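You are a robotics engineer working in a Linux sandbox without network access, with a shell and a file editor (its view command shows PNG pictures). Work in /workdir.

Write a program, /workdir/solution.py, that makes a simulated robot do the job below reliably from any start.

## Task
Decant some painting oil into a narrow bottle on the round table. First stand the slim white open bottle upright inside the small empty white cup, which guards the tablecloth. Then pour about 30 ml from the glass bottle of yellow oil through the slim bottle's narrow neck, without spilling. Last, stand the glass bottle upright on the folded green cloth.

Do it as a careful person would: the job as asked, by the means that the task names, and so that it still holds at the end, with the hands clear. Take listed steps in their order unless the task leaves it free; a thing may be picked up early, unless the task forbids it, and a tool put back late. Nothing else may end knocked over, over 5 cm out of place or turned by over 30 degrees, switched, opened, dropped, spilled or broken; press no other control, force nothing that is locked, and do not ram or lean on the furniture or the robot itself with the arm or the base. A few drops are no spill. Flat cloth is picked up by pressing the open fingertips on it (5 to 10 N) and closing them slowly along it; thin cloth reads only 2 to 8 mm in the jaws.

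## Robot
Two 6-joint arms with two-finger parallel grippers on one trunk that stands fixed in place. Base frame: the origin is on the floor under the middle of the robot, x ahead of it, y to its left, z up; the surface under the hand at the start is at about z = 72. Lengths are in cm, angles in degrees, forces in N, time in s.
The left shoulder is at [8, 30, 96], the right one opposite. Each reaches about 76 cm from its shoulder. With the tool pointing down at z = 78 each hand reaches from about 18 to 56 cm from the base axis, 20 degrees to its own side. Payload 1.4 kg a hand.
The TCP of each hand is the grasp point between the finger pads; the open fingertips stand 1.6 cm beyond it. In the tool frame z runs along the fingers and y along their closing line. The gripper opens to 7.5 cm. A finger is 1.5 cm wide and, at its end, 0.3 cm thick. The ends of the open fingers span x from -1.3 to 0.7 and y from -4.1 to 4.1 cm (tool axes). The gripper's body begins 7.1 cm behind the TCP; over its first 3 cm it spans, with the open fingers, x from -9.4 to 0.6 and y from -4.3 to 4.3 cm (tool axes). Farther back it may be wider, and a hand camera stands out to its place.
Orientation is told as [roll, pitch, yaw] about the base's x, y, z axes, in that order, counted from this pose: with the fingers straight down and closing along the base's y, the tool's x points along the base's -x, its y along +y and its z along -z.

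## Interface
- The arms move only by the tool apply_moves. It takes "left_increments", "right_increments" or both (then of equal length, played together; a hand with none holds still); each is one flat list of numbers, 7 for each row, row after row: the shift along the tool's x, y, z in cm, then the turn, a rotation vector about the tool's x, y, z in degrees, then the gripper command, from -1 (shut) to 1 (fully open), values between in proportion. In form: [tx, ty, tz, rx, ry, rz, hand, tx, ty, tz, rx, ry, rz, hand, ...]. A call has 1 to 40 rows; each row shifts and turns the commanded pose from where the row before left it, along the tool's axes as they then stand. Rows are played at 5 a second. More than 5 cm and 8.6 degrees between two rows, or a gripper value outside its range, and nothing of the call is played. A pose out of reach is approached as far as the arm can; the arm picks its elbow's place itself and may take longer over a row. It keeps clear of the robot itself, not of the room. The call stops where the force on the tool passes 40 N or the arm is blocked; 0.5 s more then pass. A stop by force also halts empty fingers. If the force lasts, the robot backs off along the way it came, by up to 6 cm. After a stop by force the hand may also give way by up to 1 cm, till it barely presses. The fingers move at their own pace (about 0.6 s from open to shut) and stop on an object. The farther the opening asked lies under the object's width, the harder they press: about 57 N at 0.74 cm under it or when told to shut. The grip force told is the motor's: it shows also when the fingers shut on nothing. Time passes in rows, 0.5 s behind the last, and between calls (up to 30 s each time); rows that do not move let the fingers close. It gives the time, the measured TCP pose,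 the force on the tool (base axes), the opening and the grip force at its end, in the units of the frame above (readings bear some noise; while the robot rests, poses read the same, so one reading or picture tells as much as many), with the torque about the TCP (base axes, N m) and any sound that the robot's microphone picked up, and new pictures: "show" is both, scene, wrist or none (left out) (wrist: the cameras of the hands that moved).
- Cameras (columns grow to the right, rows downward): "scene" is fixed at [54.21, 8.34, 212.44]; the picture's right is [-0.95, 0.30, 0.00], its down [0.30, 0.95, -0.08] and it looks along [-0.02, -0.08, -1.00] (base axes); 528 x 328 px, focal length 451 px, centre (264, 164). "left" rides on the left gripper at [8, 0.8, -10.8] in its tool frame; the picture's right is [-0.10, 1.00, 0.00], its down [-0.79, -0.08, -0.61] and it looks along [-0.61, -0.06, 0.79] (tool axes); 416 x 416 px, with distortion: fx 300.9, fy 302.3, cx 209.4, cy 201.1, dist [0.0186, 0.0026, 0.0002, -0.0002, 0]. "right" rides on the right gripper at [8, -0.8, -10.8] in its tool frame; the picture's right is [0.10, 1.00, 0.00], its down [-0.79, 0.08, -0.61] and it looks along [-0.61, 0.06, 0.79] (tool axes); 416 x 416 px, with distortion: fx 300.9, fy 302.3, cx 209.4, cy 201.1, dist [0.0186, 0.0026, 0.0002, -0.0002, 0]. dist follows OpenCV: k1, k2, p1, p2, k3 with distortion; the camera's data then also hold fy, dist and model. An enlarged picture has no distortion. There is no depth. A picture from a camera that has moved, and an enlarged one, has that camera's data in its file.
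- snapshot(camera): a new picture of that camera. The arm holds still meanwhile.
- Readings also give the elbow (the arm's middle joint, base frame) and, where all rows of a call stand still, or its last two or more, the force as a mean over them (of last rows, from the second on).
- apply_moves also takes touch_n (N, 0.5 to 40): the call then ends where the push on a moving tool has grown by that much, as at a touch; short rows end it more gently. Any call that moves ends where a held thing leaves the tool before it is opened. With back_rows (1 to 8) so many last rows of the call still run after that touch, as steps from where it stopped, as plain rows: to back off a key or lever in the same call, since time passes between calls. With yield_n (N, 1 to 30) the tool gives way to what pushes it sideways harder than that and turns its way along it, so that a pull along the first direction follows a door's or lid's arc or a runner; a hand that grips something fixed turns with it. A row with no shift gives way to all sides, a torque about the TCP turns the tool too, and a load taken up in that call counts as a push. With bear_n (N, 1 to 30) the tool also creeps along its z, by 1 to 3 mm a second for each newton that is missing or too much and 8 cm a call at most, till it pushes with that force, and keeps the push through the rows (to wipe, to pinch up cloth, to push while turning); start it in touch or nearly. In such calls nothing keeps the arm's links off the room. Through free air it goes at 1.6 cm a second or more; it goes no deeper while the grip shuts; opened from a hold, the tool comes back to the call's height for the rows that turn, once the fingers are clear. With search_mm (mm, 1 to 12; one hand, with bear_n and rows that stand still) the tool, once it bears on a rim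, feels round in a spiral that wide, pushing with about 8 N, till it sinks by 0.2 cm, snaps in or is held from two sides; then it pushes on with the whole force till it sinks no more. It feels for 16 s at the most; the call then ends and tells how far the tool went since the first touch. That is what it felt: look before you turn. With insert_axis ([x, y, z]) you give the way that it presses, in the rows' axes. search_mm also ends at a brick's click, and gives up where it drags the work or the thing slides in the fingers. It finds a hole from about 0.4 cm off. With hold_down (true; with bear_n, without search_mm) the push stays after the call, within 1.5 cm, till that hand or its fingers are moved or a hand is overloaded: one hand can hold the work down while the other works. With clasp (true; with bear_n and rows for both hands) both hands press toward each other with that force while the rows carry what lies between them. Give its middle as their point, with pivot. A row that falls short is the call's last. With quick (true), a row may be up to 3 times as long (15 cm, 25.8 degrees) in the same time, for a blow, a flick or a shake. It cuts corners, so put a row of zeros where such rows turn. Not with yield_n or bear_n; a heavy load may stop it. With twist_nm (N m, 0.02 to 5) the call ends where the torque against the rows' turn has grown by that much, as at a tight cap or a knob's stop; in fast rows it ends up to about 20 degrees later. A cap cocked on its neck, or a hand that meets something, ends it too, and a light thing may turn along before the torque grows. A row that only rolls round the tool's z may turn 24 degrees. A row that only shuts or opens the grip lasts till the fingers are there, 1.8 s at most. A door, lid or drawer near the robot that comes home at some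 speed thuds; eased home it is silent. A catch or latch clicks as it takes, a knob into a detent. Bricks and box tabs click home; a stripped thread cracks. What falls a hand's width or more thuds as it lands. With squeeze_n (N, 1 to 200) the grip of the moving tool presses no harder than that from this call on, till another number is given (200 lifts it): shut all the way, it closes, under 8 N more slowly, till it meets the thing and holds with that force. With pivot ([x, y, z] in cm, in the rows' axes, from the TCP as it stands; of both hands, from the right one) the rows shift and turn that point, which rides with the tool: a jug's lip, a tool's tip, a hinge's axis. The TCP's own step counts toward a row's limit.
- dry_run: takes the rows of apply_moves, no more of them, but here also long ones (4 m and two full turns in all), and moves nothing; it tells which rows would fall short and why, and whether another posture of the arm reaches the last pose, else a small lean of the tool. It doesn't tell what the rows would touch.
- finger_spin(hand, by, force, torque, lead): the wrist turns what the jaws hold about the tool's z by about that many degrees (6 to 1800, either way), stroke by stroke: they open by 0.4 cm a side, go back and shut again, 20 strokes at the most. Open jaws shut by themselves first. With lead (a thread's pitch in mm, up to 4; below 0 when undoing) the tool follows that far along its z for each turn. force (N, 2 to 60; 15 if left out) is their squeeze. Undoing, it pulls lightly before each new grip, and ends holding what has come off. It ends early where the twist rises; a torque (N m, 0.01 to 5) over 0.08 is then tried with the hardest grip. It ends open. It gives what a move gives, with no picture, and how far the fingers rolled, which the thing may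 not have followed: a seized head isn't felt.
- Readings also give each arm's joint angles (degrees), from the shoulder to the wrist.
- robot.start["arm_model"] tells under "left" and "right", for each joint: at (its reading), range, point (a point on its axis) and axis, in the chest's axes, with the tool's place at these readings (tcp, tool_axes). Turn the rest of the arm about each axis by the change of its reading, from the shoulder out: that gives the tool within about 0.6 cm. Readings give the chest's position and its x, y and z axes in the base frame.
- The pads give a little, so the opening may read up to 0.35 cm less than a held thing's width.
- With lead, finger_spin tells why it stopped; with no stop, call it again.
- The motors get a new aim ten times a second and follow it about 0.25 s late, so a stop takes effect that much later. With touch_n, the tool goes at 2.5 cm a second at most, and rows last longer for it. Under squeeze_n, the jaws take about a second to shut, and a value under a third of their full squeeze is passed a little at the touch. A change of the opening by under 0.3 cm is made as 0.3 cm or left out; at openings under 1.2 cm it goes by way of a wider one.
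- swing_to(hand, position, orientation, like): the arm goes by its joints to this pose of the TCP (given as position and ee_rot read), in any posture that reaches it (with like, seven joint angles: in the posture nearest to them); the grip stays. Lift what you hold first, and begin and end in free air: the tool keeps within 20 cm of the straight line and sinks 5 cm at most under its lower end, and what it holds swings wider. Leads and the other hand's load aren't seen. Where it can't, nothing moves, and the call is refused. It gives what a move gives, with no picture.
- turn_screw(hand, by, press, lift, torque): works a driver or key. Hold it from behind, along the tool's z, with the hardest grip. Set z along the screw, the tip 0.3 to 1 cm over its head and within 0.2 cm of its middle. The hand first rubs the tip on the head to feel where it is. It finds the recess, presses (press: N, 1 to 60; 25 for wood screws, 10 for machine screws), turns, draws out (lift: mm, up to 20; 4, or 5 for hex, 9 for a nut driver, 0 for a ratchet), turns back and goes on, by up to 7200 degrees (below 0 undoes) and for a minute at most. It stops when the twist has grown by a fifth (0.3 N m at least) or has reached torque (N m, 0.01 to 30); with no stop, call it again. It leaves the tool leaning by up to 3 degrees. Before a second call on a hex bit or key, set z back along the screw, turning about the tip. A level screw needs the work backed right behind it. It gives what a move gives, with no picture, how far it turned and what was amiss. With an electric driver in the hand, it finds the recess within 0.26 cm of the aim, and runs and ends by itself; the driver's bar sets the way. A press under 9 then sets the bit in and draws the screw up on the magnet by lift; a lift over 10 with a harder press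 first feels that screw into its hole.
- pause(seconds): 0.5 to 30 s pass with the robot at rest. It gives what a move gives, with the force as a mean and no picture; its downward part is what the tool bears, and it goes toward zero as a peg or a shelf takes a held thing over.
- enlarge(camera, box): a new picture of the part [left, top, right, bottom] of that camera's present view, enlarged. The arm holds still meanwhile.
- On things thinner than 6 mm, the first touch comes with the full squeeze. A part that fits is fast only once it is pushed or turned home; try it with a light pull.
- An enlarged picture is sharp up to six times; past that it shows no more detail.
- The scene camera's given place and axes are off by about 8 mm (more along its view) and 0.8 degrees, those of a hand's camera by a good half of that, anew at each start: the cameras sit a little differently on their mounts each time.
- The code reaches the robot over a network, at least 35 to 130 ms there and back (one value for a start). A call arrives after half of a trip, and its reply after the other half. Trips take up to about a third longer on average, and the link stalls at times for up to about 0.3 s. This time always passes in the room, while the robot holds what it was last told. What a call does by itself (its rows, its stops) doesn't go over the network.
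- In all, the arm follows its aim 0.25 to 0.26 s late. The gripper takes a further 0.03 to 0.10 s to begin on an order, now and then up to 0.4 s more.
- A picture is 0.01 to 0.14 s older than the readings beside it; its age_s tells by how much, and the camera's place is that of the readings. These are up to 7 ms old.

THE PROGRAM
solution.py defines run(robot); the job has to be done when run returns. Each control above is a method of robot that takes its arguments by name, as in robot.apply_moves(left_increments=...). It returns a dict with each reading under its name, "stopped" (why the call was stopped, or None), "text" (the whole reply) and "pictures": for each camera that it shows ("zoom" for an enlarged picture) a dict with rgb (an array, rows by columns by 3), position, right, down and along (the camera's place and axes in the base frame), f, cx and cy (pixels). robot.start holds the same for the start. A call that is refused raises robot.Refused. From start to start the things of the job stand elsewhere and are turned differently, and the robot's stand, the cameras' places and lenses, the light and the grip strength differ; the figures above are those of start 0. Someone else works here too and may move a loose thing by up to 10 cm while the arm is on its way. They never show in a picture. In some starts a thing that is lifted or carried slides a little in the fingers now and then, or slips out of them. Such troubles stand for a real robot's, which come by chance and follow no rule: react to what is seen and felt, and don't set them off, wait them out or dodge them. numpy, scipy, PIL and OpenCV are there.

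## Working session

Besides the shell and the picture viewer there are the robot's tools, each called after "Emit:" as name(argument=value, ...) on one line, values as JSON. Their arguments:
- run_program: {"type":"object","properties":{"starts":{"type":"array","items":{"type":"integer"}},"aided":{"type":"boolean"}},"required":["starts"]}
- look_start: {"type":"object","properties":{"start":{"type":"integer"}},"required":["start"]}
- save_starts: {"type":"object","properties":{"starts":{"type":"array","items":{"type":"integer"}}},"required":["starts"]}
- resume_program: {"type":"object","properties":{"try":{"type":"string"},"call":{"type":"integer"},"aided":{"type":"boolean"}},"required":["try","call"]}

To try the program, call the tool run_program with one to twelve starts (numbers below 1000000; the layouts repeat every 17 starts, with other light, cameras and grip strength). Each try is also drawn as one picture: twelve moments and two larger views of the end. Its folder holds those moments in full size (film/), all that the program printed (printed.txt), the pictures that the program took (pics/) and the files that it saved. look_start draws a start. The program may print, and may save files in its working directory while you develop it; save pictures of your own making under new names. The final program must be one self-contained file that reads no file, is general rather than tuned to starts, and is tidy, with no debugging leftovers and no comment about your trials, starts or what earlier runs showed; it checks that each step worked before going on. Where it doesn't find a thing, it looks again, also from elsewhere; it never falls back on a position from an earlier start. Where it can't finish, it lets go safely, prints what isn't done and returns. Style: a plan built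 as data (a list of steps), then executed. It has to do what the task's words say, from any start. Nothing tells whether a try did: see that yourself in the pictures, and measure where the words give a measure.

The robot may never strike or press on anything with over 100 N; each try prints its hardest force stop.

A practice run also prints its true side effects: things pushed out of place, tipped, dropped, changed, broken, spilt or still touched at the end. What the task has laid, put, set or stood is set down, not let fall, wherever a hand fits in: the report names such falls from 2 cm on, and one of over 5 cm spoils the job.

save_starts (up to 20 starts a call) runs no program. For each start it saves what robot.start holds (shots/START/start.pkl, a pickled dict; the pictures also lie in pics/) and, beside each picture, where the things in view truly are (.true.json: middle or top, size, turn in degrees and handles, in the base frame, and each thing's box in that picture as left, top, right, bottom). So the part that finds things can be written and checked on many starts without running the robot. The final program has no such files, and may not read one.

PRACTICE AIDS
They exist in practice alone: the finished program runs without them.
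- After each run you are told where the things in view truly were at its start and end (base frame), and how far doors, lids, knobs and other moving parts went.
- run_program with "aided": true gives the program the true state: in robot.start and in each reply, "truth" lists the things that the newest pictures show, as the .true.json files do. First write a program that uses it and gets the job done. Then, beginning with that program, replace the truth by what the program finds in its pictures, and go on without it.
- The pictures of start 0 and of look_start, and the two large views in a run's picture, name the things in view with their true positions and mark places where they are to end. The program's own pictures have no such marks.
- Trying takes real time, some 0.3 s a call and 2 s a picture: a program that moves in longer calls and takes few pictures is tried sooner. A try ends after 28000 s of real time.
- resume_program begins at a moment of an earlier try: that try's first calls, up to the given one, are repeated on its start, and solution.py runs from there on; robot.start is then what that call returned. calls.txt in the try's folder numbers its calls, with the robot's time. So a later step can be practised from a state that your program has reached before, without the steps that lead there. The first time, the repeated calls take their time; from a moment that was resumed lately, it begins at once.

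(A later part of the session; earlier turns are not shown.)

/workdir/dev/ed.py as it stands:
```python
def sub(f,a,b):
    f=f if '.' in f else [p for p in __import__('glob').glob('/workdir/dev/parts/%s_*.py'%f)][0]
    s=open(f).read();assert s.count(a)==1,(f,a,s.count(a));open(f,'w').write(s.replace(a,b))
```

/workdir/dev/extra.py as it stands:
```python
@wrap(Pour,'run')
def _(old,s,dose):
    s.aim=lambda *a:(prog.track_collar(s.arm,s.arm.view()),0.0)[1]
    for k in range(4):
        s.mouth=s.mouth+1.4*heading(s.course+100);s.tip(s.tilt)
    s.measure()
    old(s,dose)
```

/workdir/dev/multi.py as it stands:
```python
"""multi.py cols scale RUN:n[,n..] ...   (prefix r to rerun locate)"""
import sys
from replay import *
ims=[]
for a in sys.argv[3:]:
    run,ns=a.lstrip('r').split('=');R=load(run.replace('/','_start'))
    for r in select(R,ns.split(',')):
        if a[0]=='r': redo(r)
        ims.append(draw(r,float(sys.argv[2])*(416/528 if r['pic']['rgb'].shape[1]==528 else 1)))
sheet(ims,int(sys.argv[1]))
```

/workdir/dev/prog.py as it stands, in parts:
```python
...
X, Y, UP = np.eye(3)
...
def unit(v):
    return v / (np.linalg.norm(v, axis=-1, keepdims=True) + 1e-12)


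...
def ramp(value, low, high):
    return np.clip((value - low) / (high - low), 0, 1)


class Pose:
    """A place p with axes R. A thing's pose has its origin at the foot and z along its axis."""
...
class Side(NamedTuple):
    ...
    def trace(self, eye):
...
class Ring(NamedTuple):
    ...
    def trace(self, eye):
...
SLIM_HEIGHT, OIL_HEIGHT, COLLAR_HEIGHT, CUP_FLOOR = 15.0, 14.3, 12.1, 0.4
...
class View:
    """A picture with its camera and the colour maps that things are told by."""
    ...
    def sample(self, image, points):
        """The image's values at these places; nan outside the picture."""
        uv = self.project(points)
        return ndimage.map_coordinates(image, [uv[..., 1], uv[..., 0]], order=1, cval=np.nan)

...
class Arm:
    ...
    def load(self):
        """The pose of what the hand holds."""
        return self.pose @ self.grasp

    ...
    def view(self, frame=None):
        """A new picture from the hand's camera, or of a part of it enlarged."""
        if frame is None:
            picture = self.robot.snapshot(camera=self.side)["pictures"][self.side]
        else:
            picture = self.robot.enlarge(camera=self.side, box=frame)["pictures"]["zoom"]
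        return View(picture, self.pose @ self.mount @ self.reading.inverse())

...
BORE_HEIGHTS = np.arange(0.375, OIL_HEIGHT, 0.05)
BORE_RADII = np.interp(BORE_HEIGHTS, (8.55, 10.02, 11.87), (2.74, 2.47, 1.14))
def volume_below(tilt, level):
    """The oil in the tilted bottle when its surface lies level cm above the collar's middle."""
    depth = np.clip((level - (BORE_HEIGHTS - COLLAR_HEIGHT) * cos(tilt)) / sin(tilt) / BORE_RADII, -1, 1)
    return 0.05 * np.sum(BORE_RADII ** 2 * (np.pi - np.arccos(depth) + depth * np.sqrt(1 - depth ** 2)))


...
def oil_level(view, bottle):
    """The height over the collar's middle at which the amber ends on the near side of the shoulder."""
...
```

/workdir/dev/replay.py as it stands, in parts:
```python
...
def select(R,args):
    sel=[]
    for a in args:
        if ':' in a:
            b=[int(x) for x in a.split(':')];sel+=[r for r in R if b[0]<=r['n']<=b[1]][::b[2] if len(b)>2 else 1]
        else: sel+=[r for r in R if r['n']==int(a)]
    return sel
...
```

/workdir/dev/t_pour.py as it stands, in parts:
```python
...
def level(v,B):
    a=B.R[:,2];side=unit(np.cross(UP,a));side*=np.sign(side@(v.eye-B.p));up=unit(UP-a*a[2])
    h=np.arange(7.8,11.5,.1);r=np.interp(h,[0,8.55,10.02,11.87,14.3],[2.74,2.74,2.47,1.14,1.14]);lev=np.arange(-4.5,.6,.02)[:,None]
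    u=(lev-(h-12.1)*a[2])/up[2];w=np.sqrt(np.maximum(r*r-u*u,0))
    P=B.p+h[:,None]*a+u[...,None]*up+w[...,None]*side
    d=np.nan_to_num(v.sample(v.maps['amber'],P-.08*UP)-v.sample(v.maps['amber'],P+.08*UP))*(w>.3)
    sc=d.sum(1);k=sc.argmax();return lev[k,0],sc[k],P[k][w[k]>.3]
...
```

```bash
cd /workdir/dev; rm extra.py; python brief.py 024; grep "GAUGE" ../runs/024_start17/trace.txt | cut -c1-130
```

```text
===== 024_start17 132 t208 165 5 58 grips 2.92@10.0 5.71@7.2
   118 t180 CLOTH changed 0 green 204 true [  0.   -0.6 -15.5]
   127 t193 CLOTH changed 0 green 198 true [-0.4 -0.6 -8.2]
   q SLIM 0.78@10/0.53 CUP 0.71@16/0.67 RIM 0.86@21/1.00 NECK 0.75@33/0.31 OIL 0.76@43/0.49 COLLAR 0.76@63/0.53 BAND 0.89@67/0.95
   V 58:172 63:171 68:171 73:170 75:169 75:169 75:169 75:169 75:167 75:170 75:169 78:168 79:168 80:171 82:164 82:159 83:153 84:148 84:143 83:140 75:142 75:142 75:142 maxhead 0.59
   gap [-0.26  0.09  1.39] min [-0.26  0.09  1.39] max [-0.26  0.09  1.39] true-own [0.12 0.08 0.09 0.1 ] first [-0.01  0.65  5.57]
58 t130 GAUGE tilt 57.7 level -2.30 head -2.51 V 171.5 off [-0.65 -0.34 -0.23] 
61 t134 GAUGE tilt 62.9 level -1.91 head -1.90 V 170.9 off [-0.74 -0.42 -0.17] 
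64 t136 GAUGE tilt 68.2 level -1.45 head -1.21 V 170.9 off [-0.74 -0.46 -0.18] 
67 t139 GAUGE tilt 72.9 level -1.01 head -0.57 V 169.9 off [-0.77 -0.44 -0.16] 
70 t141 GAUGE tilt 74.9 level -0.83 head -0.30 V 168.9 off [-0.77 -0.46 -0.14] 
71 t141 GAUGE tilt 74.9 level -0.83 head -0.30 V 168.9 off [-0.77 -0.46 -0.14] 
72 t141 GAUGE tilt 74.9 level -0.83 head -0.30 V 168.9 off [-0.77 -0.47 -0.15] 
73 t141 GAUGE tilt 74.9 level -0.83 head -0.30 V 168.9 off [-0.76 -0.48 -0.15] 
78 t147 GAUGE tilt 75.1 level -0.85 head -0.32 V 167.0 off [-0.83 -0.49  0.02] poured 1.9
79 t147 GAUGE tilt 75.1 level -0.80 head -0.27 V 169.8 off [-0.84 -0.47  0.01] poured -0.9
80 t147 GAUGE tilt 75.1 level -0.82 head -0.29 V 168.7 off [-0.85 -0.45  0.01] poured 0.2
84 t149 GAUGE tilt 77.9 level -0.55 head 0.10 V 168.2 off [-0.82 -0.46 -0.05] poured 0.7
87 t151 GAUGE tilt 78.9 level -0.45 head 0.24 V 168.3 off [-0.85 -0.48 -0.02] poured 0.6
90 t153 GAUGE tilt 80.3 level -0.27 head 0.48 V 170.9 off [-0.86 -0.5  -0.12] poured -2.0
93 t154 GAUGE tilt 81.5 level -0.26 head 0.54 V 164.3 off [-0.85 -0.5   0.  ] poured 4.6
96 t156 GAUGE tilt 82.0 level -0.30 head 0.52 V 158.8 off [-0.85 -0.51  0.01] poured 10.1
99 t158 GAUGE tilt 82.6 level -0.33 head 0.52 V 153.0 off [-0.85 -0.53 -0.04] poured 15.9
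102 t159 GAUGE tilt 83.7 level -0.30 head 0.59 V 148.4 off [-0.87 -0.53 -0.02] poured 20.5
105 t161 GAUGE tilt 83.5 level -0.40 head 0.48 V 143.3 off [-0.85 -0.55 -0.07] poured 25.6
108 t162 GAUGE tilt 83.1 level -0.48 head 0.39 V 140.4 off [-0.84 -0.55 -0.02] poured 28.5
111 t167 GAUGE tilt 75.1 level -1.28 head -0.74 V 142.4 off [-0.84 -0.53  0.03] poured 26.5
112 t167 GAUGE tilt 75.1 level -1.28 head -0.74 V 142.4 off [-0.85 -0.5   0.02] poured 26.5
113 t167 GAUGE tilt 75.1 level -1.28 head -0.74 V 142.4 off [-0.86 -0.48  0.02] poured 26.5
```

Emit:
run_program(starts=[105,111,112,118,109,110], aided=true)

```text
start 105: the program ran to its end; ended at 405 s after 196 calls; force stops 0; side effects: none; picture: runs/025_start105/film.png
truly, at the start (base frame, cm): empty varnish bottle middle [70.9, 10.9, 79.5], turned -58.0 degrees; mixing cup top [58.3, 5.4, 72.4], turned -126.0 degrees; linseed oil bottle middle [63.1, -6.2, 79.1], turned -171.0 degrees; folded cleaning cloth middle [50.9, -23.2, 73.0], turned -27.0 degrees; water tub middle [57.4, -48.4, 78.2], turned -153.0 degrees; white bottle cap middle [41.0, -5.7, 73.1], turned -135.0 degrees; mixing cup middle [58.3, 5.4, 75.5], turned -126.0 degrees; paint tube middle [72.3, -37.9, 72.7], turned 130.0 degrees; paint tube middle [73.9, -39.7, 72.7], turned 130.0 degrees; tube cap middle [75.9, -34.9, 73.1], turned 130.0 degrees; paint tube middle [75.4, -41.4, 72.7], turned 130.0 degrees; tube cap middle [77.5, -36.7, 73.1], turned 130.0 degrees; narrow white paintbrush middle [79.8, 21.7, 79.2], turned -157.0 degrees; paint tube middle [76.8, -43.4, 72.7], turned 130.0 degrees; tube cap middle [79.0, -38.4, 73.1], turned 130.0 degrees; red brush pot middle [80.9, 23.2, 77.0], turned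 -135.0 degrees
truly, at the end (base frame, cm): empty varnish bottle middle [58.2, 5.6, 79.9], turned -66.0 degrees; mixing cup top [58.3, 5.4, 72.4], turned -126.0 degrees; linseed oil bottle middle [47.2, -23.0, 81.2], turned 173.0 degrees; folded cleaning cloth middle [50.9, -23.2, 73.0], turned -27.0 degrees; water tub middle [57.4, -48.4, 78.2], turned -153.0 degrees; white bottle cap middle [41.0, -5.7, 73.1], turned -135.0 degrees
truly, parts that move: charcoal box tray slides from 0 (shut) to 82 (open) mm: 0 at the start, 0 to 0 on the way, 0 at the end
setback: the slim bottle's neck is not where it was expected
setback: the slim bottle's neck is not where it was expected
done, with about 29 ml poured

start 111: the program ran to its end; ended at 255 s after 87 calls; force stops 0; side effects: none; picture: runs/025_start111/film.png
truly, at the start (base frame, cm): empty varnish bottle middle [56.9, 4.6, 79.5], turned -118.0 degrees; mixing cup top [66.8, 6.7, 72.4], turned -153.0 degrees; linseed oil bottle middle [58.5, -5.9, 79.1], turned -107.0 degrees; folded cleaning cloth middle [62.6, -26.0, 73.0], turned 180.0 degrees; white bottle cap middle [37.5, -9.2, 73.1], turned -135.0 degrees; water tub middle [53.9, -51.9, 78.2], turned -153.0 degrees; paint tube middle [68.8, -41.5, 72.7], turned 130.0 degrees; tube cap middle [72.4, -38.4, 73.1], turned 130.0 degrees; paint tube middle [70.3, -43.2, 72.7], turned 130.0 degrees; mixing cup middle [66.8, 6.7, 75.5], turned -153.0 degrees; tube cap middle [73.9, -40.2, 73.1], turned 130.0 degrees; paint tube middle [71.9, -45.0, 72.7], turned 130.0 degrees; narrow white paintbrush middle [76.3, 18.2, 79.2], turned -157.0 degrees; wide orange flat paintbrush middle [79.6, 25.2, 83.9], turned -107.0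 degrees; tube cap middle [75.5, -41.9, 73.1], turned 130.0 degrees; paint tube middle [73.2, -46.9, 72.7], turned 130.0 degrees
truly, at the end (base frame, cm): empty varnish bottle middle [67.3, 7.0, 79.9], turned -111.0 degrees; mixing cup top [66.8, 6.7, 72.4], turned -153.0 degrees; linseed oil bottle middle [58.5, -5.9, 79.1], turned -109.0 degrees; folded cleaning cloth middle [62.6, -26.0, 73.0], turned 180.0 degrees; white bottle cap middle [37.5, -9.2, 73.1], turned -135.0 degrees; water tub middle [53.9, -51.9, 78.2], turned -153.0 degrees
truly, parts that move: charcoal box tray slides from 0 (shut) to 82 (open) mm: 0 at the start, 0 to 0 on the way, 0 at the end
setback: the slim bottle's neck is not where it was expected
setback: the slim bottle's neck is not where it was expected
setback: the slim bottle's neck is not where it was expected
setback: the slim bottle's neck is not where it was expected
setback: the slim bottle's neck is not where it was expected
not done: pour 30 ml into the slim bottle; stand the oil bottle on the cloth; take the hands clear

start 112: the program ran to its end; ended at 260 s after 88 calls; force stops 0; side effects: none; picture: runs/025_start112/film.png
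truly, at the start (base frame, cm): empty varnish bottle middle [64.2, 6.5, 79.5], turned -136.0 degrees; mixing cup top [61.1, 17.5, 72.4], turned 125.0 degrees; linseed oil bottle middle [45.4, 2.7, 79.1], turned -47.0 degrees; folded cleaning cloth middle [62.2, -19.8, 73.0], turned 130.0 degrees; water tub middle [53.9, -44.8, 78.2], turned -153.0 degrees; mixing cup middle [61.1, 17.5, 75.5], turned 125.0 degrees; white bottle cap middle [37.5, -2.1, 73.1], turned -135.0 degrees; paint tube middle [68.8, -34.4, 72.7], turned 130.0 degrees; paint tube middle [70.3, -36.1, 72.7], turned 130.0 degrees; tube cap middle [72.4, -31.4, 73.1], turned 130.0 degrees; paint tube middle [71.9, -37.9, 72.7], turned 130.0 degrees; tube cap middle [73.9, -33.1, 73.1], turned 130.0 degrees; paint tube middle [73.2, -39.8, 72.7], turned 130.0 degrees; tube cap middle [75.5, -34.9, 73.1], turned 130.0 degrees; red brush pot middle [77.3, 26.7, 77.0], turned -135.0 degrees; paint tube middle [75.0, -41.4, 72.7], turned 130.0 degrees
truly, at the end (base frame, cm): empty varnish bottle middle [61.7, 17.8, 79.9], turned -126.0 degrees; mixing cup top [61.1, 17.5, 72.4], turned 125.0 degrees; linseed oil bottle middle [45.5, 2.9, 79.1], turned -46.0 degrees; folded cleaning cloth middle [62.2, -19.8, 73.0], turned 130.0 degrees; water tub middle [53.9, -44.8, 78.2], turned -153.0 degrees; white bottle cap middle [37.5, -2.1, 73.1], turned -135.0 degrees; mixing cup middle [61.1, 17.5, 75.5], turned 125.0 degrees
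truly, parts that move: charcoal box tray slides from 0 (shut) to 82 (open) mm: 0 at the start, 0 to 0 on the way, 0 at the end
setback: the cup is not where it was expected
setback: the cup is not where it was expected
setback: the slim bottle's neck is not where it was expected
setback: the left hand's way is out of reach
setback: the left hand's way is out of reach
setback: the left hand's way is out of reach
setback: the left hand's way is out of reach
setback: the left hand's way is out of reach
not done: free the hands after a setback; pour 30 ml into the slim bottle; stand the oil bottle on the cloth; take the hands clear

start 118: the program ran to its end; ended at 219 s after 133 calls; force stops 0; side effects: none; picture: runs/025_start118/film.png
truly, at the start (base frame, cm): empty varnish bottle middle [60.2, 6.1, 79.5], turned 34.0 degrees; mixing cup top [64.5, 14.3, 72.4], turned 139.0 degrees; linseed oil bottle middle [49.0, 3.5, 79.1], turned -112.0 degrees; folded cleaning cloth middle [54.6, -16.7, 73.0], turned -169.0 degrees; water tub middle [53.9, -44.8, 78.2], turned -153.0 degrees; white bottle cap middle [37.5, -2.1, 73.1], turned -135.0 degrees; mixing cup middle [64.5, 14.3, 75.5], turned 139.0 degrees; paint tube middle [68.8, -34.4, 72.7], turned 130.0 degrees; paint tube middle [70.3, -36.1, 72.7], turned 130.0 degrees; tube cap middle [72.4, -31.4, 73.1], turned 130.0 degrees; paint tube middle [71.9, -37.9, 72.7], turned 130.0 degrees; narrow white paintbrush middle [76.3, 25.2, 79.2], turned -157.0 degrees; paint tube middle [73.2, -39.8, 72.7], turned 130.0 degrees; red brush pot middle [77.3, 26.7, 77.0], turned -135.0 degrees; wide orange flat paintbrush middle [79.6, 32.3, 83.9], turned -107.0 degrees; wide white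 paintbrush middle [79.3, 25.3, 79.3], turned -138.0 degrees
truly, at the end (base frame, cm): empty varnish bottle middle [65.1, 14.0, 79.9], turned 37.0 degrees; mixing cup top [64.5, 14.3, 72.4], turned 139.0 degrees; linseed oil bottle middle [52.7, -14.0, 81.2], turned -144.0 degrees; folded cleaning cloth middle [54.6, -16.7, 73.0], turned -169.0 degrees; water tub middle [53.9, -44.8, 78.2], turned -153.0 degrees; white bottle cap middle [37.5, -2.1, 73.1], turned -135.0 degrees
done, with about 27 ml poured

start 109: the program ran to its end; ended at 216 s after 126 calls; force stops 0; side effects: none; picture: runs/025_start109/film.png
truly, at the start (base frame, cm): empty varnish bottle middle [71.0, 14.0, 79.5], turned 169.0 degrees; mixing cup top [62.6, 9.1, 72.4], turned 121.0 degrees; linseed oil bottle middle [47.7, 4.0, 79.1], turned -103.0 degrees; folded cleaning cloth middle [45.8, -22.3, 73.0], turned -114.0 degrees; water tub middle [53.9, -44.8, 78.2], turned -153.0 degrees; white bottle cap middle [37.5, -2.1, 73.1], turned -135.0 degrees; paint tube middle [68.8, -34.4, 72.7], turned 130.0 degrees; mixing cup middle [62.6, 9.1, 75.5], turned 121.0 degrees; paint tube middle [70.3, -36.1, 72.7], turned 130.0 degrees; paint tube middle [71.9, -37.9, 72.7], turned 130.0 degrees; narrow white paintbrush middle [76.3, 25.2, 79.2], turned -157.0 degrees; paint tube middle [73.2, -39.8, 72.7], turned 130.0 degrees; red brush pot middle [77.3, 26.7, 77.0], turned -135.0 degrees; wide orange flat paintbrush middle [79.6, 32.3, 83.9], turned -107.0 degrees; paint tube middle [75.0, -41.4, 72.7], turned 130.0 degrees; wide white paintbrush middle [79.3, 25.3, 79.3], turned -138.0 degrees
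truly, at the end (base frame, cm): empty varnish bottle middle [62.9, 8.7, 79.9], turned 163.0 degrees; mixing cup top [62.7, 9.0, 72.4], turned 121.0 degrees; linseed oil bottle middle [46.2, -20.2, 81.2], turned -130.0 degrees; folded cleaning cloth middle [45.8, -22.3, 73.0], turned -114.0 degrees; water tub middle [53.9, -44.8, 78.2], turned -153.0 degrees; white bottle cap middle [37.5, -2.1, 73.1], turned -135.0 degrees
done, with about 27 ml poured

start 110: the program ran to its end; ended at 214 s after 124 calls; force stops 0; side effects: none; picture: runs/025_start110/film.png
truly, at the start (base frame, cm): empty varnish bottle middle [69.3, 7.9, 79.5], turned 149.0 degrees; mixing cup top [58.1, 9.7, 72.4], turned 16.0 degrees; linseed oil bottle middle [51.1, 1.5, 79.1], turned 145.0 degrees; folded cleaning cloth middle [48.6, -22.4, 73.0], turned -66.0 degrees; water tub middle [53.9, -44.8, 78.2], turned -153.0 degrees; mixing cup middle [58.1, 9.7, 75.5], turned 16.0 degrees; white bottle cap middle [37.5, -2.1, 73.1], turned -135.0 degrees; paint tube middle [68.8, -34.4, 72.7], turned 130.0 degrees; paint tube middle [70.3, -36.1, 72.7], turned 130.0 degrees; tube cap middle [72.4, -31.4, 73.1], turned 130.0 degrees; paint tube middle [71.9, -37.9, 72.7], turned 130.0 degrees; narrow white paintbrush middle [76.3, 25.2, 79.2], turned -157.0 degrees; paint tube middle [73.2, -39.8, 72.7], turned 130.0 degrees; red brush pot middle [77.3, 26.7, 77.0], turned -135.0 degrees; paint tube middle [75.0, -41.4, 72.7], turned 130.0 degrees; wide orange flat paintbrush middle [79.6, 32.3, 83.9], turned -107.0 degrees
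truly, at the end (base frame, cm): empty varnish bottle middle [57.6, 10.0, 79.9], turned -175.0 degrees; mixing cup top [58.1, 9.7, 72.4], turned 16.0 degrees; linseed oil bottle middle [49.0, -20.9, 81.2], turned 121.0 degrees; folded cleaning cloth middle [48.6, -22.4, 73.0], turned -66.0 degrees; water tub middle [53.9, -44.8, 78.2], turned -153.0 degrees; white bottle cap middle [37.5, -2.1, 73.1], turned -135.0 degrees; mixing cup middle [58.1, 9.7, 75.5], turned 16.0 degrees
truly, parts that move: charcoal box tray slides from 0 (shut) to 82 (open) mm: 0 at the start, 0 to 0 on the way, 0 at the end
done, with about 31 ml poured
```

```bash
cd /workdir/dev; python brief.py 025 | cut -c1-260; for s in 105 111 112; do echo == $s; grep -B2 "setback" ../runs/025_start$s/trace.txt | grep -v "^--\|free the hands\|inhand" | head -12 | cut -c1-170; done
```

```text
===== 025_start105 196 t405 170 10 52 170 10 52 170 10 52 grips 2.92@9.9 5.71@7.2 5.61@7.2
   75 t177 SLID oil bottle [0.05 0.07 0.02] 180.00
   89 t206 ## setback: the slim bottle's neck is not where it was expected
   107 t264 ## setback: the slim bottle's neck is not where it was expected
   182 t376 CLOTH changed 0 green 206 true [  4.   -0.2 -15.6]
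   191 t388 CLOTH changed 0 green 196 true [ 3.7 -0.2 -8.2]
   q SLIM 0.75@8/0.40 CUP 0.66@16/0.53 RIM 0.86@20/0.78 NECK 0.65@33/0.04 OIL 0.64@43/0.22 COLLAR 0.79@134/0.49 BAND 0.66@176/0.54
   V 52:158 52:159 52:157 57:157 61:158 67:155 72:154 77:152 77:152 77:152 77:152 80:152 81:150 82:150 83:147 84:142 85:137 85:134 86:128 86:126 86:122 78:123 78:123 78:123 maxhead 0.60
   gap [-0.47  0.26  1.4 ] min [-0.53  0.17  1.15] max [-0.41  0.34  1.53] true-own [ 0.    0.27  0.11 -0.97] first [ 0.43 -0.05  6.67]
===== 025_start109 126 t216 160 5 64 grips 2.90@10.3 5.63@7.2
   114 t191 CLOTH changed 0 green 181 true [ -0.6  -2.1 -15.4]
   121 t200 CLOTH changed 0 green 158 true [-0.4 -2.  -8.2]
   q SLIM 0.67@4/0.42 CUP 0.71@16/0.65 RIM 0.99@24/0.99 NECK 0.63@53/0.13 OIL 0.80@44/0.51 COLLAR 0.83@100/0.53 BAND 0.86@80/0.90
   V 63:217 66:209 66:209 66:209 66:209 69:206 71:204 74:200 75:198 76:198 76:197 77:193 78:187 78:186 78:184 78:181 78:179 66:182 66:182 66:182 maxhead 0.42
   gap [-0.3  -0.11  1.38] min [-0.38 -0.2   0.89] max [-0.22  0.02  1.64] true-own [ 0.09 -0.1   0.14 -0.21] first [-0.64 -0.38  3.68]
===== 025_start110 124 t214 170 10 52 grips 2.92@10.1 5.72@7.1
   112 t189 CLOTH changed 0 green 184 true [ -0.4  -1.3 -15.1]
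   119 t198 CLOTH changed 0 green 173 true [-0.2 -1.4 -8.2]
   q SLIM 0.46@10/0.24 CUP 0.62@19/0.59 RIM 0.91@23/0.65 NECK 0.68@35/0.12 OIL 0.81@43/0.45 COLLAR 0.78@89/0.55 BAND 0.63@87/0.40
   V 51:216 56:216 62:215 66:216 66:216 66:216 66:216 69:216 72:201 73:199 74:198 75:203 76:197 77:194 77:189 77:188 77:187 67:186 67:186 67:186 maxhead 0.40
   gap [-0.42 -0.2   1.27] min [-0.54 -0.26  0.89] max [-0.24 -0.06  1.41] true-own [ 0.03 -0.21  0.07  0.69] first [-0.2  -0.    3.67]
===== 025_start111 87 t255 grips 2.93@10.1 5.74@7.3
   51 t118 ## setback: the slim bottle's neck is not where it was expected
   59 t152 ## setback: the slim bottle's neck is not where it was expected
   65 t173 ## setback: the slim bottle's neck is not where it was expected
   70 t191 ## setback: the slim bottle's neck is not where it was expected
   75 t209 ## setback: the slim bottle's neck is not where it was expected
   87 t255 ## not done: pour 30 ml into the slim bottle; stand the oil bottle on the cloth; take the hands clear
   q SLIM 0.63@10/0.48 CUP 0.69@16/0.70 RIM 1.00@21/1.00 NECK 0.24@70/0.18 OIL 0.87@42/0.52 COLLAR 0.97@48/0.63
===== 025_start112 88 t260 150 5 64 grips 2.94@10.2 5.71@7.2
   19 t46 ## setback: the cup is not where it was expected
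   28 t87 ## setback: the cup is not where it was expected
   78 t223 ## setback: the slim bottle's neck is not where it was expected
   78 t223 ## setback: the left hand's way is out of reach
   78 t223 ## setback: the left hand's way is out of reach
   78 t223 ## setback: the left hand's way is out of reach
   78 t223 ## setback: the left hand's way is out of reach
   78 t223 ## setback: the left hand's way is out of reach
   88 t260 ## not done: free the hands after a setback; pour 30 ml into the slim bottle; stand the oil bottle on the cloth; take the hands clear
   q SLIM 0.46@4/0.39 CUP 0.32@19/0.54 RIM 1.00@41/1.00 NECK 0.22@78/0.11 OIL 0.81@57/0.59 COLLAR 0.80@76/0.55
===== 025_start118 133 t218 145 5 64 grips 2.92@10.0 5.76@7.1
   26 t63 MOVED empty varnish bottle [64.7 14.3 80. ] -> [65.1 14.  79.9] tilt 0
   41 t99 MOVED linseed oil bottle [48.9  3.6 79.1] -> [49.7  3.8 79.1] tilt 0
   43 t102 SLID oil bottle [ 0.06 -0.75 -0.01] 0.04
   93 t160 SLID oil bottle [-0.01  0.36 -0.42] 0.02
   95 t163 SLID oil bottle [-0.02 -0.36  0.48] 0.04
   123 t196 CLOTH changed 0 green 165 true [  1.9  -2.7 -14. ]
   128 t202 CLOTH changed 0 green 153 true [ 1.8 -2.8 -8.2]
   q SLIM 0.76@6/0.64 CUP 0.78@16/0.70 RIM 0.89@20/1.00 NECK 0.55@86/0.42 OIL 0.83@35/0.50 COLLAR 0.61@93/0.34 BAND 0.86@53/0.86
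   V 64:191 69:194 71:194 71:195 71:194 71:194 74:191 76:192 78:188 78:184 79:181 79:177 80:173 80:166 72:174 72:174 72:174 74:173 76:172 79:169 80:170 80:169 81:164 72:167 72:167 72:167 maxhead 0.47
   gap [-0.3  -0.05  1.27] min [-0.46 -0.27  0.76] max [-0.12  0.09  1.83] true-own [ 0.15 -0.04  0.2   1.06] first [ 0.42 -0.25  3.73]
== 105
88 t204   see NECK sc 0.04 q 0.97 (0.97 0.97) d [-0.05  0.14 -0.16] lean [-0.4 -0.1 -0. ] 
89 t206 r 3 at [65.5  4.  88.3] err [-0.14 -0.02 -0.81] dq [-0.   0.7  0.1 -0.1  0.3  0. ] sl 14 op 5.61 T [64.8  4.  88.6] 50
89 t206 ## setback: the slim bottle's neck is not where it was expected
106 t261   see NECK sc 0.05 q 0.91 (0.91 0.91) d [ 0.04  0.06 -0.19] lean [-0.5 -0.1 -0. ] 
107 t264 r 3 at [65.4  4.1 88.6] err [-0.19 -0.   -0.53] dq [ 0.   0.2  0.7 -0.6  0.2 -0.1] sl 14 op 5.61 T [64.7  4.1 88.9] 51
107 t264 ## setback: the slim bottle's neck is not where it was expected
== 111
51 t118   see CUP sc 0.79 q 0.88 (0.88 0.60) d [-0.07 -0.47  0.04] lean [ 3.8 -0.7 -0. ] true-place [ 0.03 -0.13 -0.04]
51 t118   see NECK sc 0.24 q 0.41 (0.41 0.08) d [ 0.34  0.32 -0.02] lean [-0.5  0.5  0. ] 
51 t118 ## setback: the slim bottle's neck is not where it was expected
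59 t152   see CUP sc 0.76 q 0.86 (0.86 0.61) d [-0.03 -0.56  0.1 ] lean [ 4.2 -0.6 -0. ] true-place [ 0.07 -0.07 -0.1 ]
59 t152   see NECK sc 0.23 q 0.39 (0.39 0.06) d [0.37 0.38 0.  ] lean [-0.5  0.2  0. ] 
59 t152 ## setback: the slim bottle's neck is not where it was expected
65 t173   see CUP sc 0.75 q 0.77 (0.77 0.62) d [-0.07 -0.11 -0.01] lean [ 3.2 -1.  -0. ] true-place [ 0.14 -0.46  0.01]
65 t173   see NECK sc 0.20 q 0.25 (0.25 0.07) d [1.15 0.42 0.04] lean [-0.6  1.7  0.1] 
65 t173 ## setback: the slim bottle's neck is not where it was expected
70 t191   see CUP sc 0.76 q 0.82 (0.82 0.67) d [-0.02 -0.24  0.08] lean [ 3.8 -1.1 -0. ] true-place [ 0.16 -0.22 -0.08]
70 t191   see NECK sc 0.20 q 0.24 (0.24 0.08) d [1.1  0.4  0.04] lean [-0.6  1.7  0.1] 
70 t191 ## setback: the slim bottle's neck is not where it was expected
== 112
19 t46   see CUP sc 0.54 q 0.32 (0.32 0.16) d [-0.47  2.67  0.27] lean [ 6.9 -1.   0. ] true-place [-2.74 -0.38 -0.27]
19 t46   see CUP sc 0.54 q 0.33 (0.33 0.16) d [-0.43  2.81  0.22] lean [ 6.6 -1.7  0. ] true-place [-2.78 -0.52 -0.22]
19 t46 ## setback: the cup is not where it was expected
28 t87   see CUP sc 0.55 q 0.36 (0.36 0.10) d [-0.5   2.68  0.14] lean [ 6.9 -1.1  0. ] true-place [-2.71 -0.39 -0.14]
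28 t87   see CUP sc 0.55 q 0.38 (0.38 0.11) d [-0.96  2.76  0.43] lean [ 7.  -1.6  0. ] true-place [-2.25 -0.47 -0.43]
28 t87 ## setback: the cup is not where it was expected
78 t223   see COLLAR sc 0.61 q 0.80 (0.80 0.80) d [-0.02 -0.08  0.01] lean [ 0.  0. -0.] 
78 t223   see NECK sc 0.18 q 0.22 (0.22 0.22) d [ 4.61 -4.35  2.57] lean [ 0.1 -0.1  0. ] 
78 t223 ## setback: the slim bottle's neck is not where it was expected
78 t223 l 9 at [58.1 33.  86.9] err [ 11.07  -3.59 -17.63] dq [ -8.5 -11.7  71.1 -68.2   0.  -12.2] sl -46 op 7.48
78 t223 ## setback: the left hand's way is out of reach
78 t223 l 9 at [58.1 33.  86.9] err [ 11.07  -3.59 -17.63] dq [ -8.5 -11.7  71.1 -68.2   0.  -12.2] sl -46 op 7.48
```

```bash
cd /workdir/dev; python multi.py 4 0.75 025/105=88,106 025/111=33,51,65 025/112=19,28,76,78 025/110=10 025/118=93,86
```

```text
(no output)
```

View /workdir/dev/m.png

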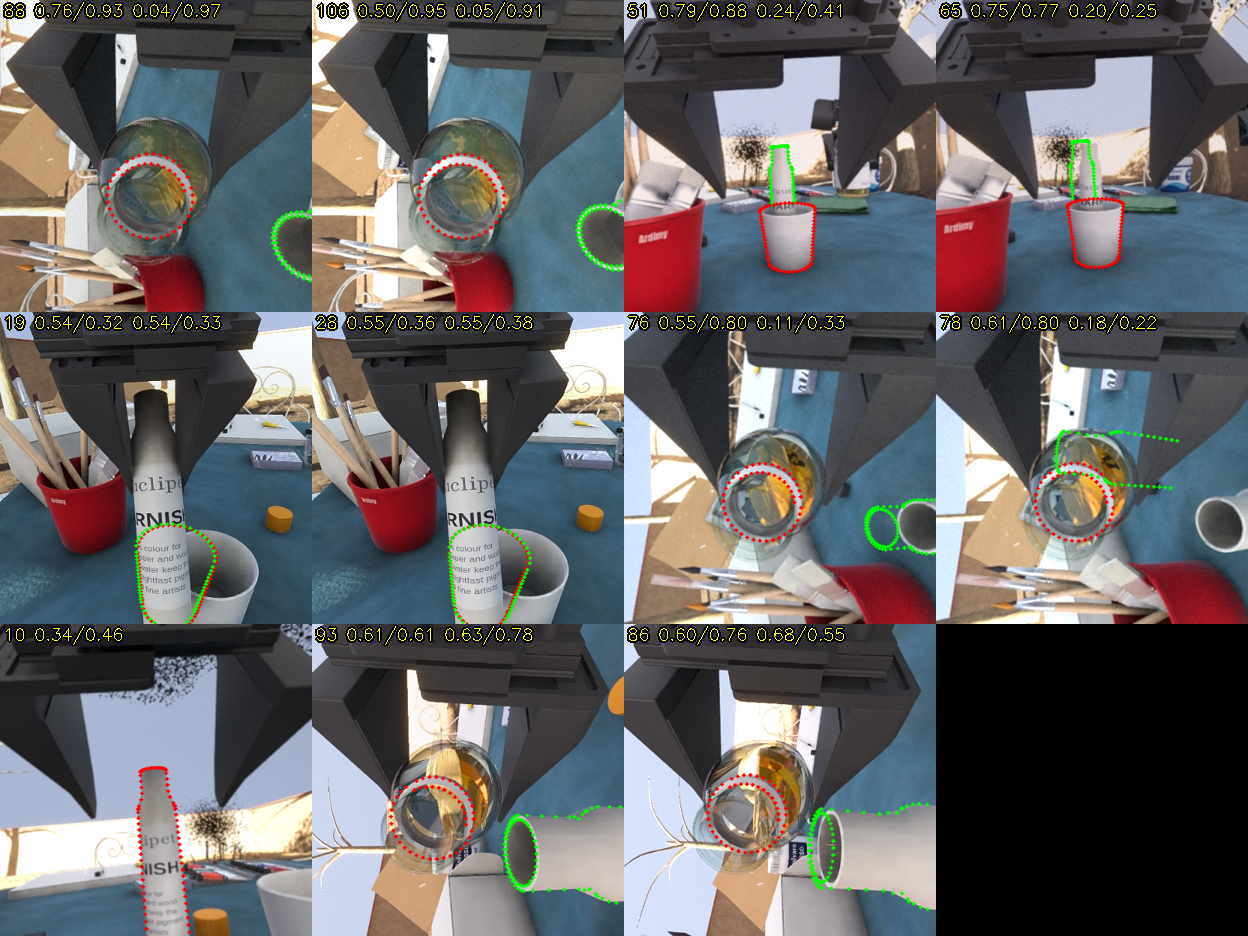

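```bash
cd /workdir/dev; grep "GAUGE" ../runs/025_start110/trace.txt | cut -c1-110 | sed -n '3,20p'; python - <<'E'
import subprocess,re
n=[l.split()[0] for l in open('../runs/025_start110/trace.txt') if 'GAUGE' in l];m=[l.split()[0] for l in open('../runs/025_start109/trace.txt') if 'GAUGE' in l]
subprocess.run(['python','multi.py','3','1.0','025/110='+','.join(n[i] for i in(4,7,8,11,-1)),'025/109='+m[2]])
E
```

```text
65 t146 GAUGE tilt 62.0 level -0.73 head -0.76 V 215.3 off [-0.23 -0.01 -2.24] 
68 t148 GAUGE tilt 66.4 level -0.45 head -0.29 V 216.1 off [-0.18  0.01 -2.2 ] 
69 t148 GAUGE tilt 66.4 level -0.45 head -0.29 V 216.1 off [-0.18 -0.   -2.19] 
70 t148 GAUGE tilt 66.4 level -0.45 head -0.29 V 216.1 off [-0.18 -0.   -2.2 ] 
71 t148 GAUGE tilt 66.4 level -0.45 head -0.29 V 216.1 off [-0.18 -0.   -2.2 ] 
75 t152 GAUGE tilt 69.2 level -0.29 head -0.00 V 215.8 off [-0.17  0.01 -2.24] poured 0.4
78 t154 GAUGE tilt 71.9 level -0.47 head -0.07 V 201.0 off [-0.13 -0.01 -2.23] poured 15.1
81 t156 GAUGE tilt 73.3 level -0.40 head 0.06 V 199.2 off [-0.12 -0.01 -2.22] poured 16.9
84 t158 GAUGE tilt 74.4 level -0.33 head 0.18 V 198.4 off [-0.08 -0.04 -2.23] poured 17.8
87 t160 GAUGE tilt 75.2 level -0.17 head 0.37 V 203.0 off [-0.06 -0.09 -2.24] poured 13.1
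90 t162 GAUGE tilt 76.1 level -0.21 head 0.37 V 197.0 off [-0.04 -0.1  -2.2 ] poured 19.1
93 t163 GAUGE tilt 76.8 level -0.21 head 0.40 V 193.9 off [-0.01 -0.11 -2.21] poured 22.3
96 t165 GAUGE tilt 77.3 level -0.25 head 0.38 V 188.7 off [-0.02 -0.15 -2.22] poured 27.4
99 t167 GAUGE tilt 77.2 level -0.28 head 0.34 V 187.7 off [ 0.02 -0.13 -2.16] poured 28.5
102 t169 GAUGE tilt 77.2 level -0.30 head 0.32 V 186.6 off [ 0.01 -0.15 -2.23] poured 29.6
105 t174 GAUGE tilt 67.4 level -1.18 head -0.97 V 185.9 off [-0.09 -0.16 -2.19] poured 30.2
106 t174 GAUGE tilt 67.4 level -1.19 head -0.98 V 185.5 off [-0.11 -0.13 -2.19] poured 30.6
107 t174 GAUGE tilt 67.4 level -1.19 head -0.98 V 185.5 off [-0.13 -0.1  -2.19] poured 30.6
```

View /workdir/dev/m.png

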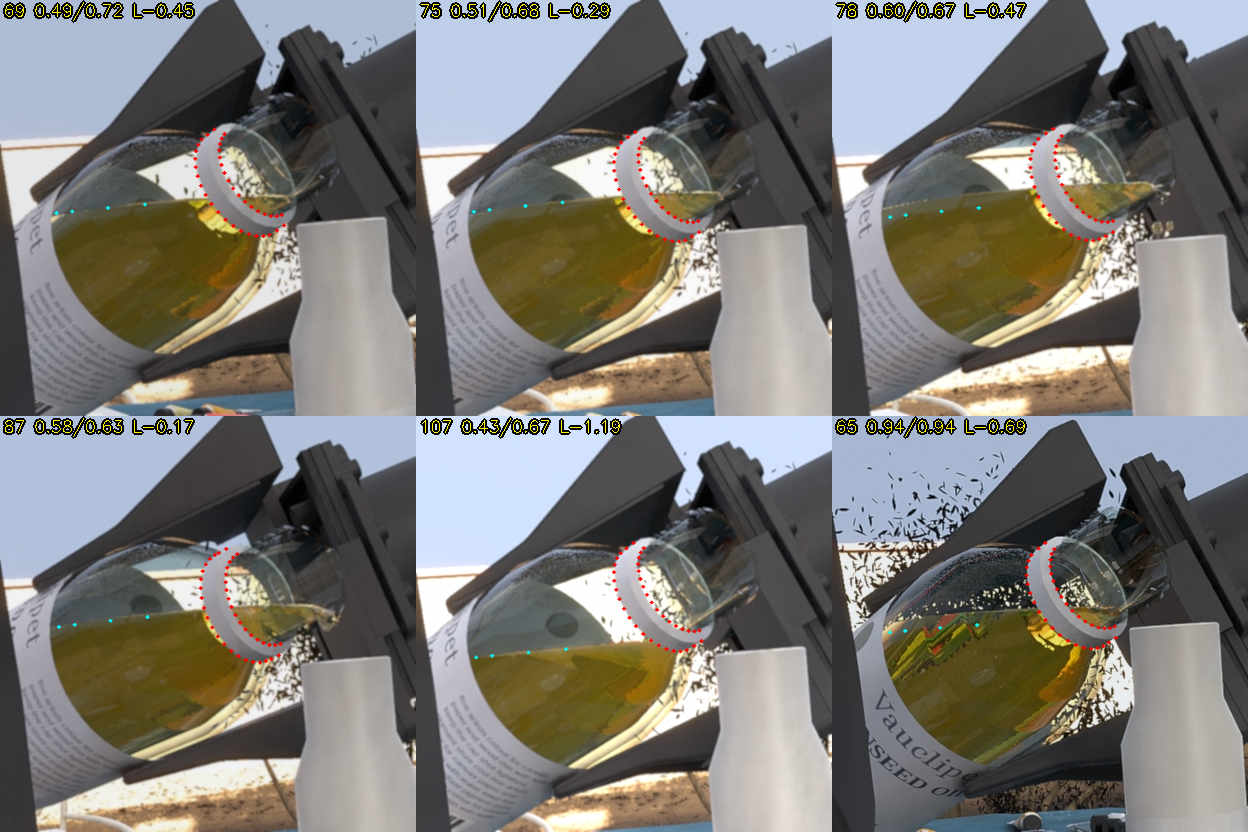

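```bash
cd /workdir/dev; cat > t_strip.py <<'E'
"""t_strip.py RUN/START=n,n ...: the shoulder unrolled (x: along the bottle, y: level), with the present level."""
import sys
from replay import *
def strip(view,bottle,L):
    axis = bottle.R[:, 2]
    side, up = unit(np.cross(UP, axis)), unit(UP - axis * axis[2])
    side *= np.sign(side @ (view.eye - bottle.p))
    h=np.arange(7.6,11.7,0.04);r=np.interp(h,BORE_HEIGHTS,BORE_RADII);levels=L+np.arange(0.8,-0.8,-0.01)
    high = (levels[:, None] - (h - COLLAR_HEIGHT) * axis[2]) / up[2]
    wide = np.sqrt(np.maximum(r ** 2 - high ** 2, 0))
    return bottle.p + h[:, None] * axis + high[..., None] * up + wide[..., None] * side
ims=[]
for a in sys.argv[1:]:
    run,ns=a.split('=');R=load(run.replace('/','_start'))
    for r in select(R,ns.split(',')):
        for m in r['marks']:
            if 'level' not in m: continue
            v=View(r['pic'],Pose(*r['corr']));B=Pose(*m['bottle'])
            try: L=oil_level(v,B)
            except Trouble: L=m['level']
            P=strip(v,B,L);rgb=np.stack([v.sample(r['pic']['rgb'][...,k].astype(np.float32),P) for k in range(3)],-1)
            am=v.sample(v.maps['amber'],P);g=np.clip(np.nan_to_num(am)*300+60,0,255)
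            im=np.hstack([np.nan_to_num(rgb)*1.3,np.dstack([g]*3),np.zeros((len(g),100,3))]).clip(0,255).astype(np.uint8).copy()
            for k,x in enumerate(np.nanmedian(am,1)): cv2.circle(im,(int(206+20+x*100),k),0,(255,255,0))
            im[:,226]=90;im[80,::6]=(0,255,255);cv2.putText(im,'%s/%d %.2f was %.2f'%(run[4:],r['n'],L,m['level']),(2,10),0,0.4,(255,0,0));ims.append(im)
while len(ims)%4: ims.append(ims[0]*0)
cv2.imwrite('m.png',np.vstack([np.hstack(ims[i:i+4]) for i in range(0,len(ims),4)])[...,::-1])
E
python t_strip.py 025/110=59,69,75,78,81,84,87,107 025/109=60:110:7 025/105=128:176:14 025/118=53:112:12 020/4=58,92
```

```text
(no output)
```

View /workdir/dev/m.png

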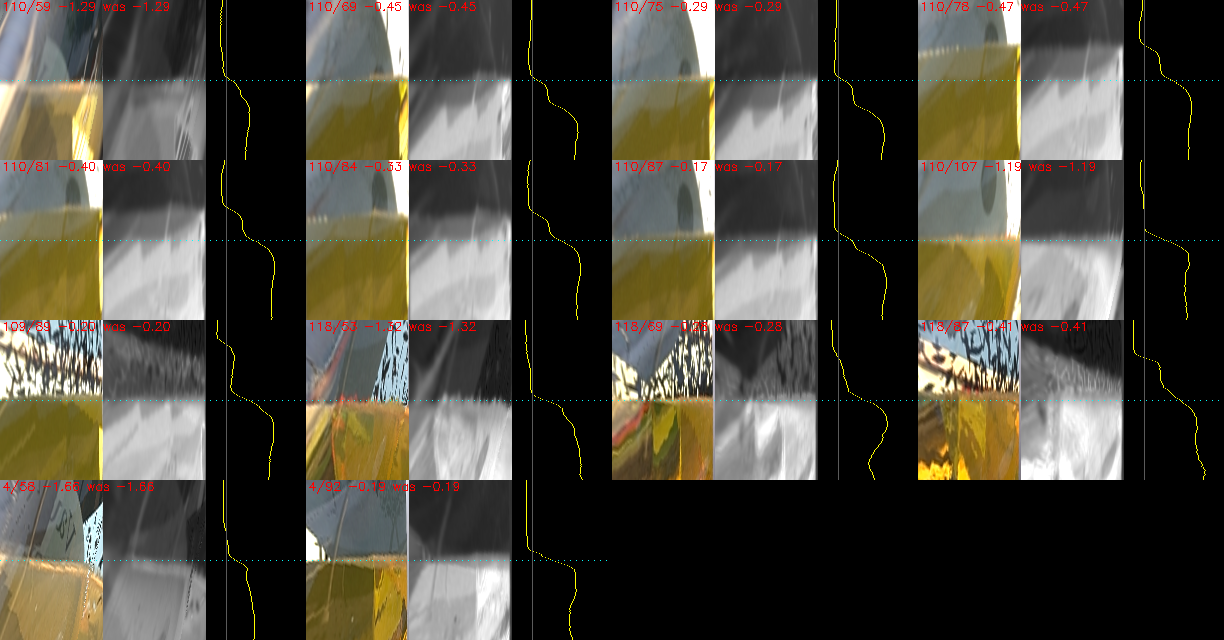

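```bash
cd /workdir/dev; cat > t_level.py <<'E'
import sys,glob,re,os
from show import *
def data(first):
    D={}
    for f in sorted(glob.glob('/workdir/runs/0[2-9]*/trace.pkl')):
        name=f.split('/')[-2]
        if name<first or name[:3]=='023': continue
        tilts={int(l.split()[0]):float(l.split()[4]) for l in open(f[:-3]+'txt') if ' GAUGE ' in l}
        o=[(r['n'],tilts[r['n']],View(r['pic'],Pose(*r['corr'])),Pose(*m['bottle'])) for r in pickle.load(open(f,'rb')) for m in r['marks'] if 'level' in m and r['n'] in tilts]
        if o: D[name]=o
    return D
def lv(view,bottle,lo,hi,ds,cap,slopes):
    axis = bottle.R[:, 2]
    side, up = unit(np.cross(UP, axis)), unit(UP - axis * axis[2])
    side *= np.sign(side @ (view.eye - bottle.p))
    shoulder = (BORE_HEIGHTS > 7.8) & (BORE_HEIGHTS < 11.5)
    h, r, levels = BORE_HEIGHTS[shoulder], BORE_RADII[shoulder], np.arange(-4.5, 0.6, 0.01)
    high = (levels[:, None] - (h - COLLAR_HEIGHT) * axis[2]) / up[2]
    wide = np.sqrt(np.maximum(r ** 2 - high ** 2, 0))
    line = bottle.p + h[:, None] * axis + high[..., None] * up + wide[..., None] * side
    A=ramp(view.maps['amber'],lo,hi)*(hi-lo);best=(-9,0)
    for sl in slopes:
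        L=line+sl*(h-h.mean())[:,None]*UP
        step = np.mean([view.sample(A, L - d * UP) - view.sample(A, L + d * UP) for d in ds],0)
        s=(cap*np.tanh(np.nan_to_num(step)/cap)*(wide>0.3)).sum(1)/len(h);k=s.argmax();far=np.abs(levels-levels[k])>0.13
        best=max(best,(s[k],levels[k],s[far].max()/s[k]))
    return best
if __name__=='__main__':
  D=data('020')
  for name,args in dict(A=(-1,1,(0.03,0.08,0.15),9,(0,)),B=(-0.05,0.3,(0.04,),0.1,(0,)),C=(0.0,0.3,(0.04,0.08),0.15,(0,)),D=(0.0,0.3,(0.05,),0.15,(-0.03,0,0.03))).items():
    print(name)
    for k,o in D.items():
        R=[lv(v,B,*args) for n,t,v,B in o]
        print(' ',k[-3:],' '.join('%.0f'%volume_below(x[1],r[1]) for x,r in zip(o,R)),'| min %.3f rival %.2f'%(min(r[0] for r in R),max(r[2] for r in R)))
E
python t_level.py
```

```text
A
  rt0 199 200 200 200 200 200 200 198 198 197 195 191 186 184 179 173 169 171 170 171 | min 0.171 rival 0.55
  rt4 195 194 193 194 194 194 194 192 191 190 188 185 184 179 174 171 166 167 167 167 | min 0.151 rival 0.47
  t17 172 171 171 170 169 169 169 169 167 170 168 168 168 171 164 159 153 148 143 140 143 143 143 | min 0.133 rival 0.74
  105 158 159 157 157 157 155 154 152 152 152 152 152 150 149 147 142 137 133 128 126 122 123 123 123 | min 0.097 rival 0.54
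  109 217 209 209 209 209 206 204 200 198 198 197 193 187 187 183 181 179 182 182 182 | min 0.144 rival 0.97
  110 216 216 215 216 216 216 216 216 201 199 198 203 197 194 189 188 187 186 186 186 | min 0.146 rival 0.97
  118 191 194 194 195 194 194 192 192 188 184 181 177 173 165 174 174 174 173 172 169 170 169 164 167 167 167 | min 0.172 rival 0.86
B
  rt0 199 201 201 201 201 201 201 199 199 197 195 192 187 185 180 175 170 172 172 172 | min 0.084 rival 0.28
  rt4 194 194 194 194 194 194 194 193 192 190 189 187 185 180 175 172 167 169 169 168 | min 0.073 rival 0.26
  t17 171 171 170 172 171 171 171 172 169 171 171 169 171 172 167 162 156 149 144 142 144 145 145 | min 0.068 rival 0.39
  105 159 159 159 157 157 156 156 154 154 154 153 154 152 152 149 143 139 135 130 128 124 125 125 125 | min 0.051 rival 0.61
  109 217 220 220 220 220 219 219 214 211 203 198 194 188 189 185 182 181 184 184 184 | min 0.058 rival 0.87
  110 215 216 216 216 217 217 216 216 215 213 210 206 202 196 192 189 188 187 187 187 | min 0.066 rival 0.71
  118 192 195 195 196 196 195 194 194 190 186 184 179 177 173 174 174 175 174 174 172 173 170 167 169 169 169 | min 0.041 rival 0.90
C
  rt0 199 201 201 200 200 200 201 198 198 197 195 191 187 185 180 174 170 171 171 171 | min 0.108 rival 0.31
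  rt4 194 194 194 194 194 194 194 193 192 190 189 187 185 180 175 172 167 169 169 168 | min 0.101 rival 0.28
  t17 171 171 170 171 171 171 171 171 168 171 170 169 170 173 166 161 155 149 144 142 144 144 144 | min 0.089 rival 0.38
  105 158 159 158 157 157 156 156 154 154 154 153 154 152 152 149 144 139 135 130 128 124 125 125 125 | min 0.071 rival 0.61
  109 217 220 220 220 220 218 219 214 211 201 199 195 189 189 185 183 181 184 184 184 | min 0.075 rival 0.91
  110 215 216 216 216 216 216 216 216 215 213 210 205 200 195 191 189 188 187 187 187 | min 0.084 rival 0.71
  118 191 194 195 195 195 195 194 194 190 187 184 179 178 173 174 174 175 174 174 173 173 170 167 169 169 169 | min 0.060 rival 0.86
D
  rt0 199 201 201 200 201 201 201 198 198 197 195 191 187 185 180 174 170 171 171 171 | min 0.106 rival 0.28
  rt4 195 194 193 194 194 194 194 193 192 190 189 187 185 180 175 172 167 168 168 168 | min 0.106 rival 0.32
  t17 171 170 170 171 171 171 171 171 168 171 170 169 171 173 167 161 155 149 144 142 144 144 144 | min 0.087 rival 0.34
  105 158 159 158 156 157 156 156 154 154 154 153 155 152 152 150 144 139 135 130 128 124 125 125 125 | min 0.069 rival 0.49
  109 217 220 220 220 220 218 218 213 211 198 198 194 189 189 186 183 182 184 184 184 | min 0.074 rival 0.97
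  110 215 216 216 216 216 216 216 216 215 213 210 205 201 195 191 189 188 187 187 187 | min 0.087 rival 0.81
  118 191 194 194 195 195 195 193 194 190 187 184 180 178 173 174 174 175 174 174 173 173 170 167 169 170 169 | min 0.061 rival 0.57
```

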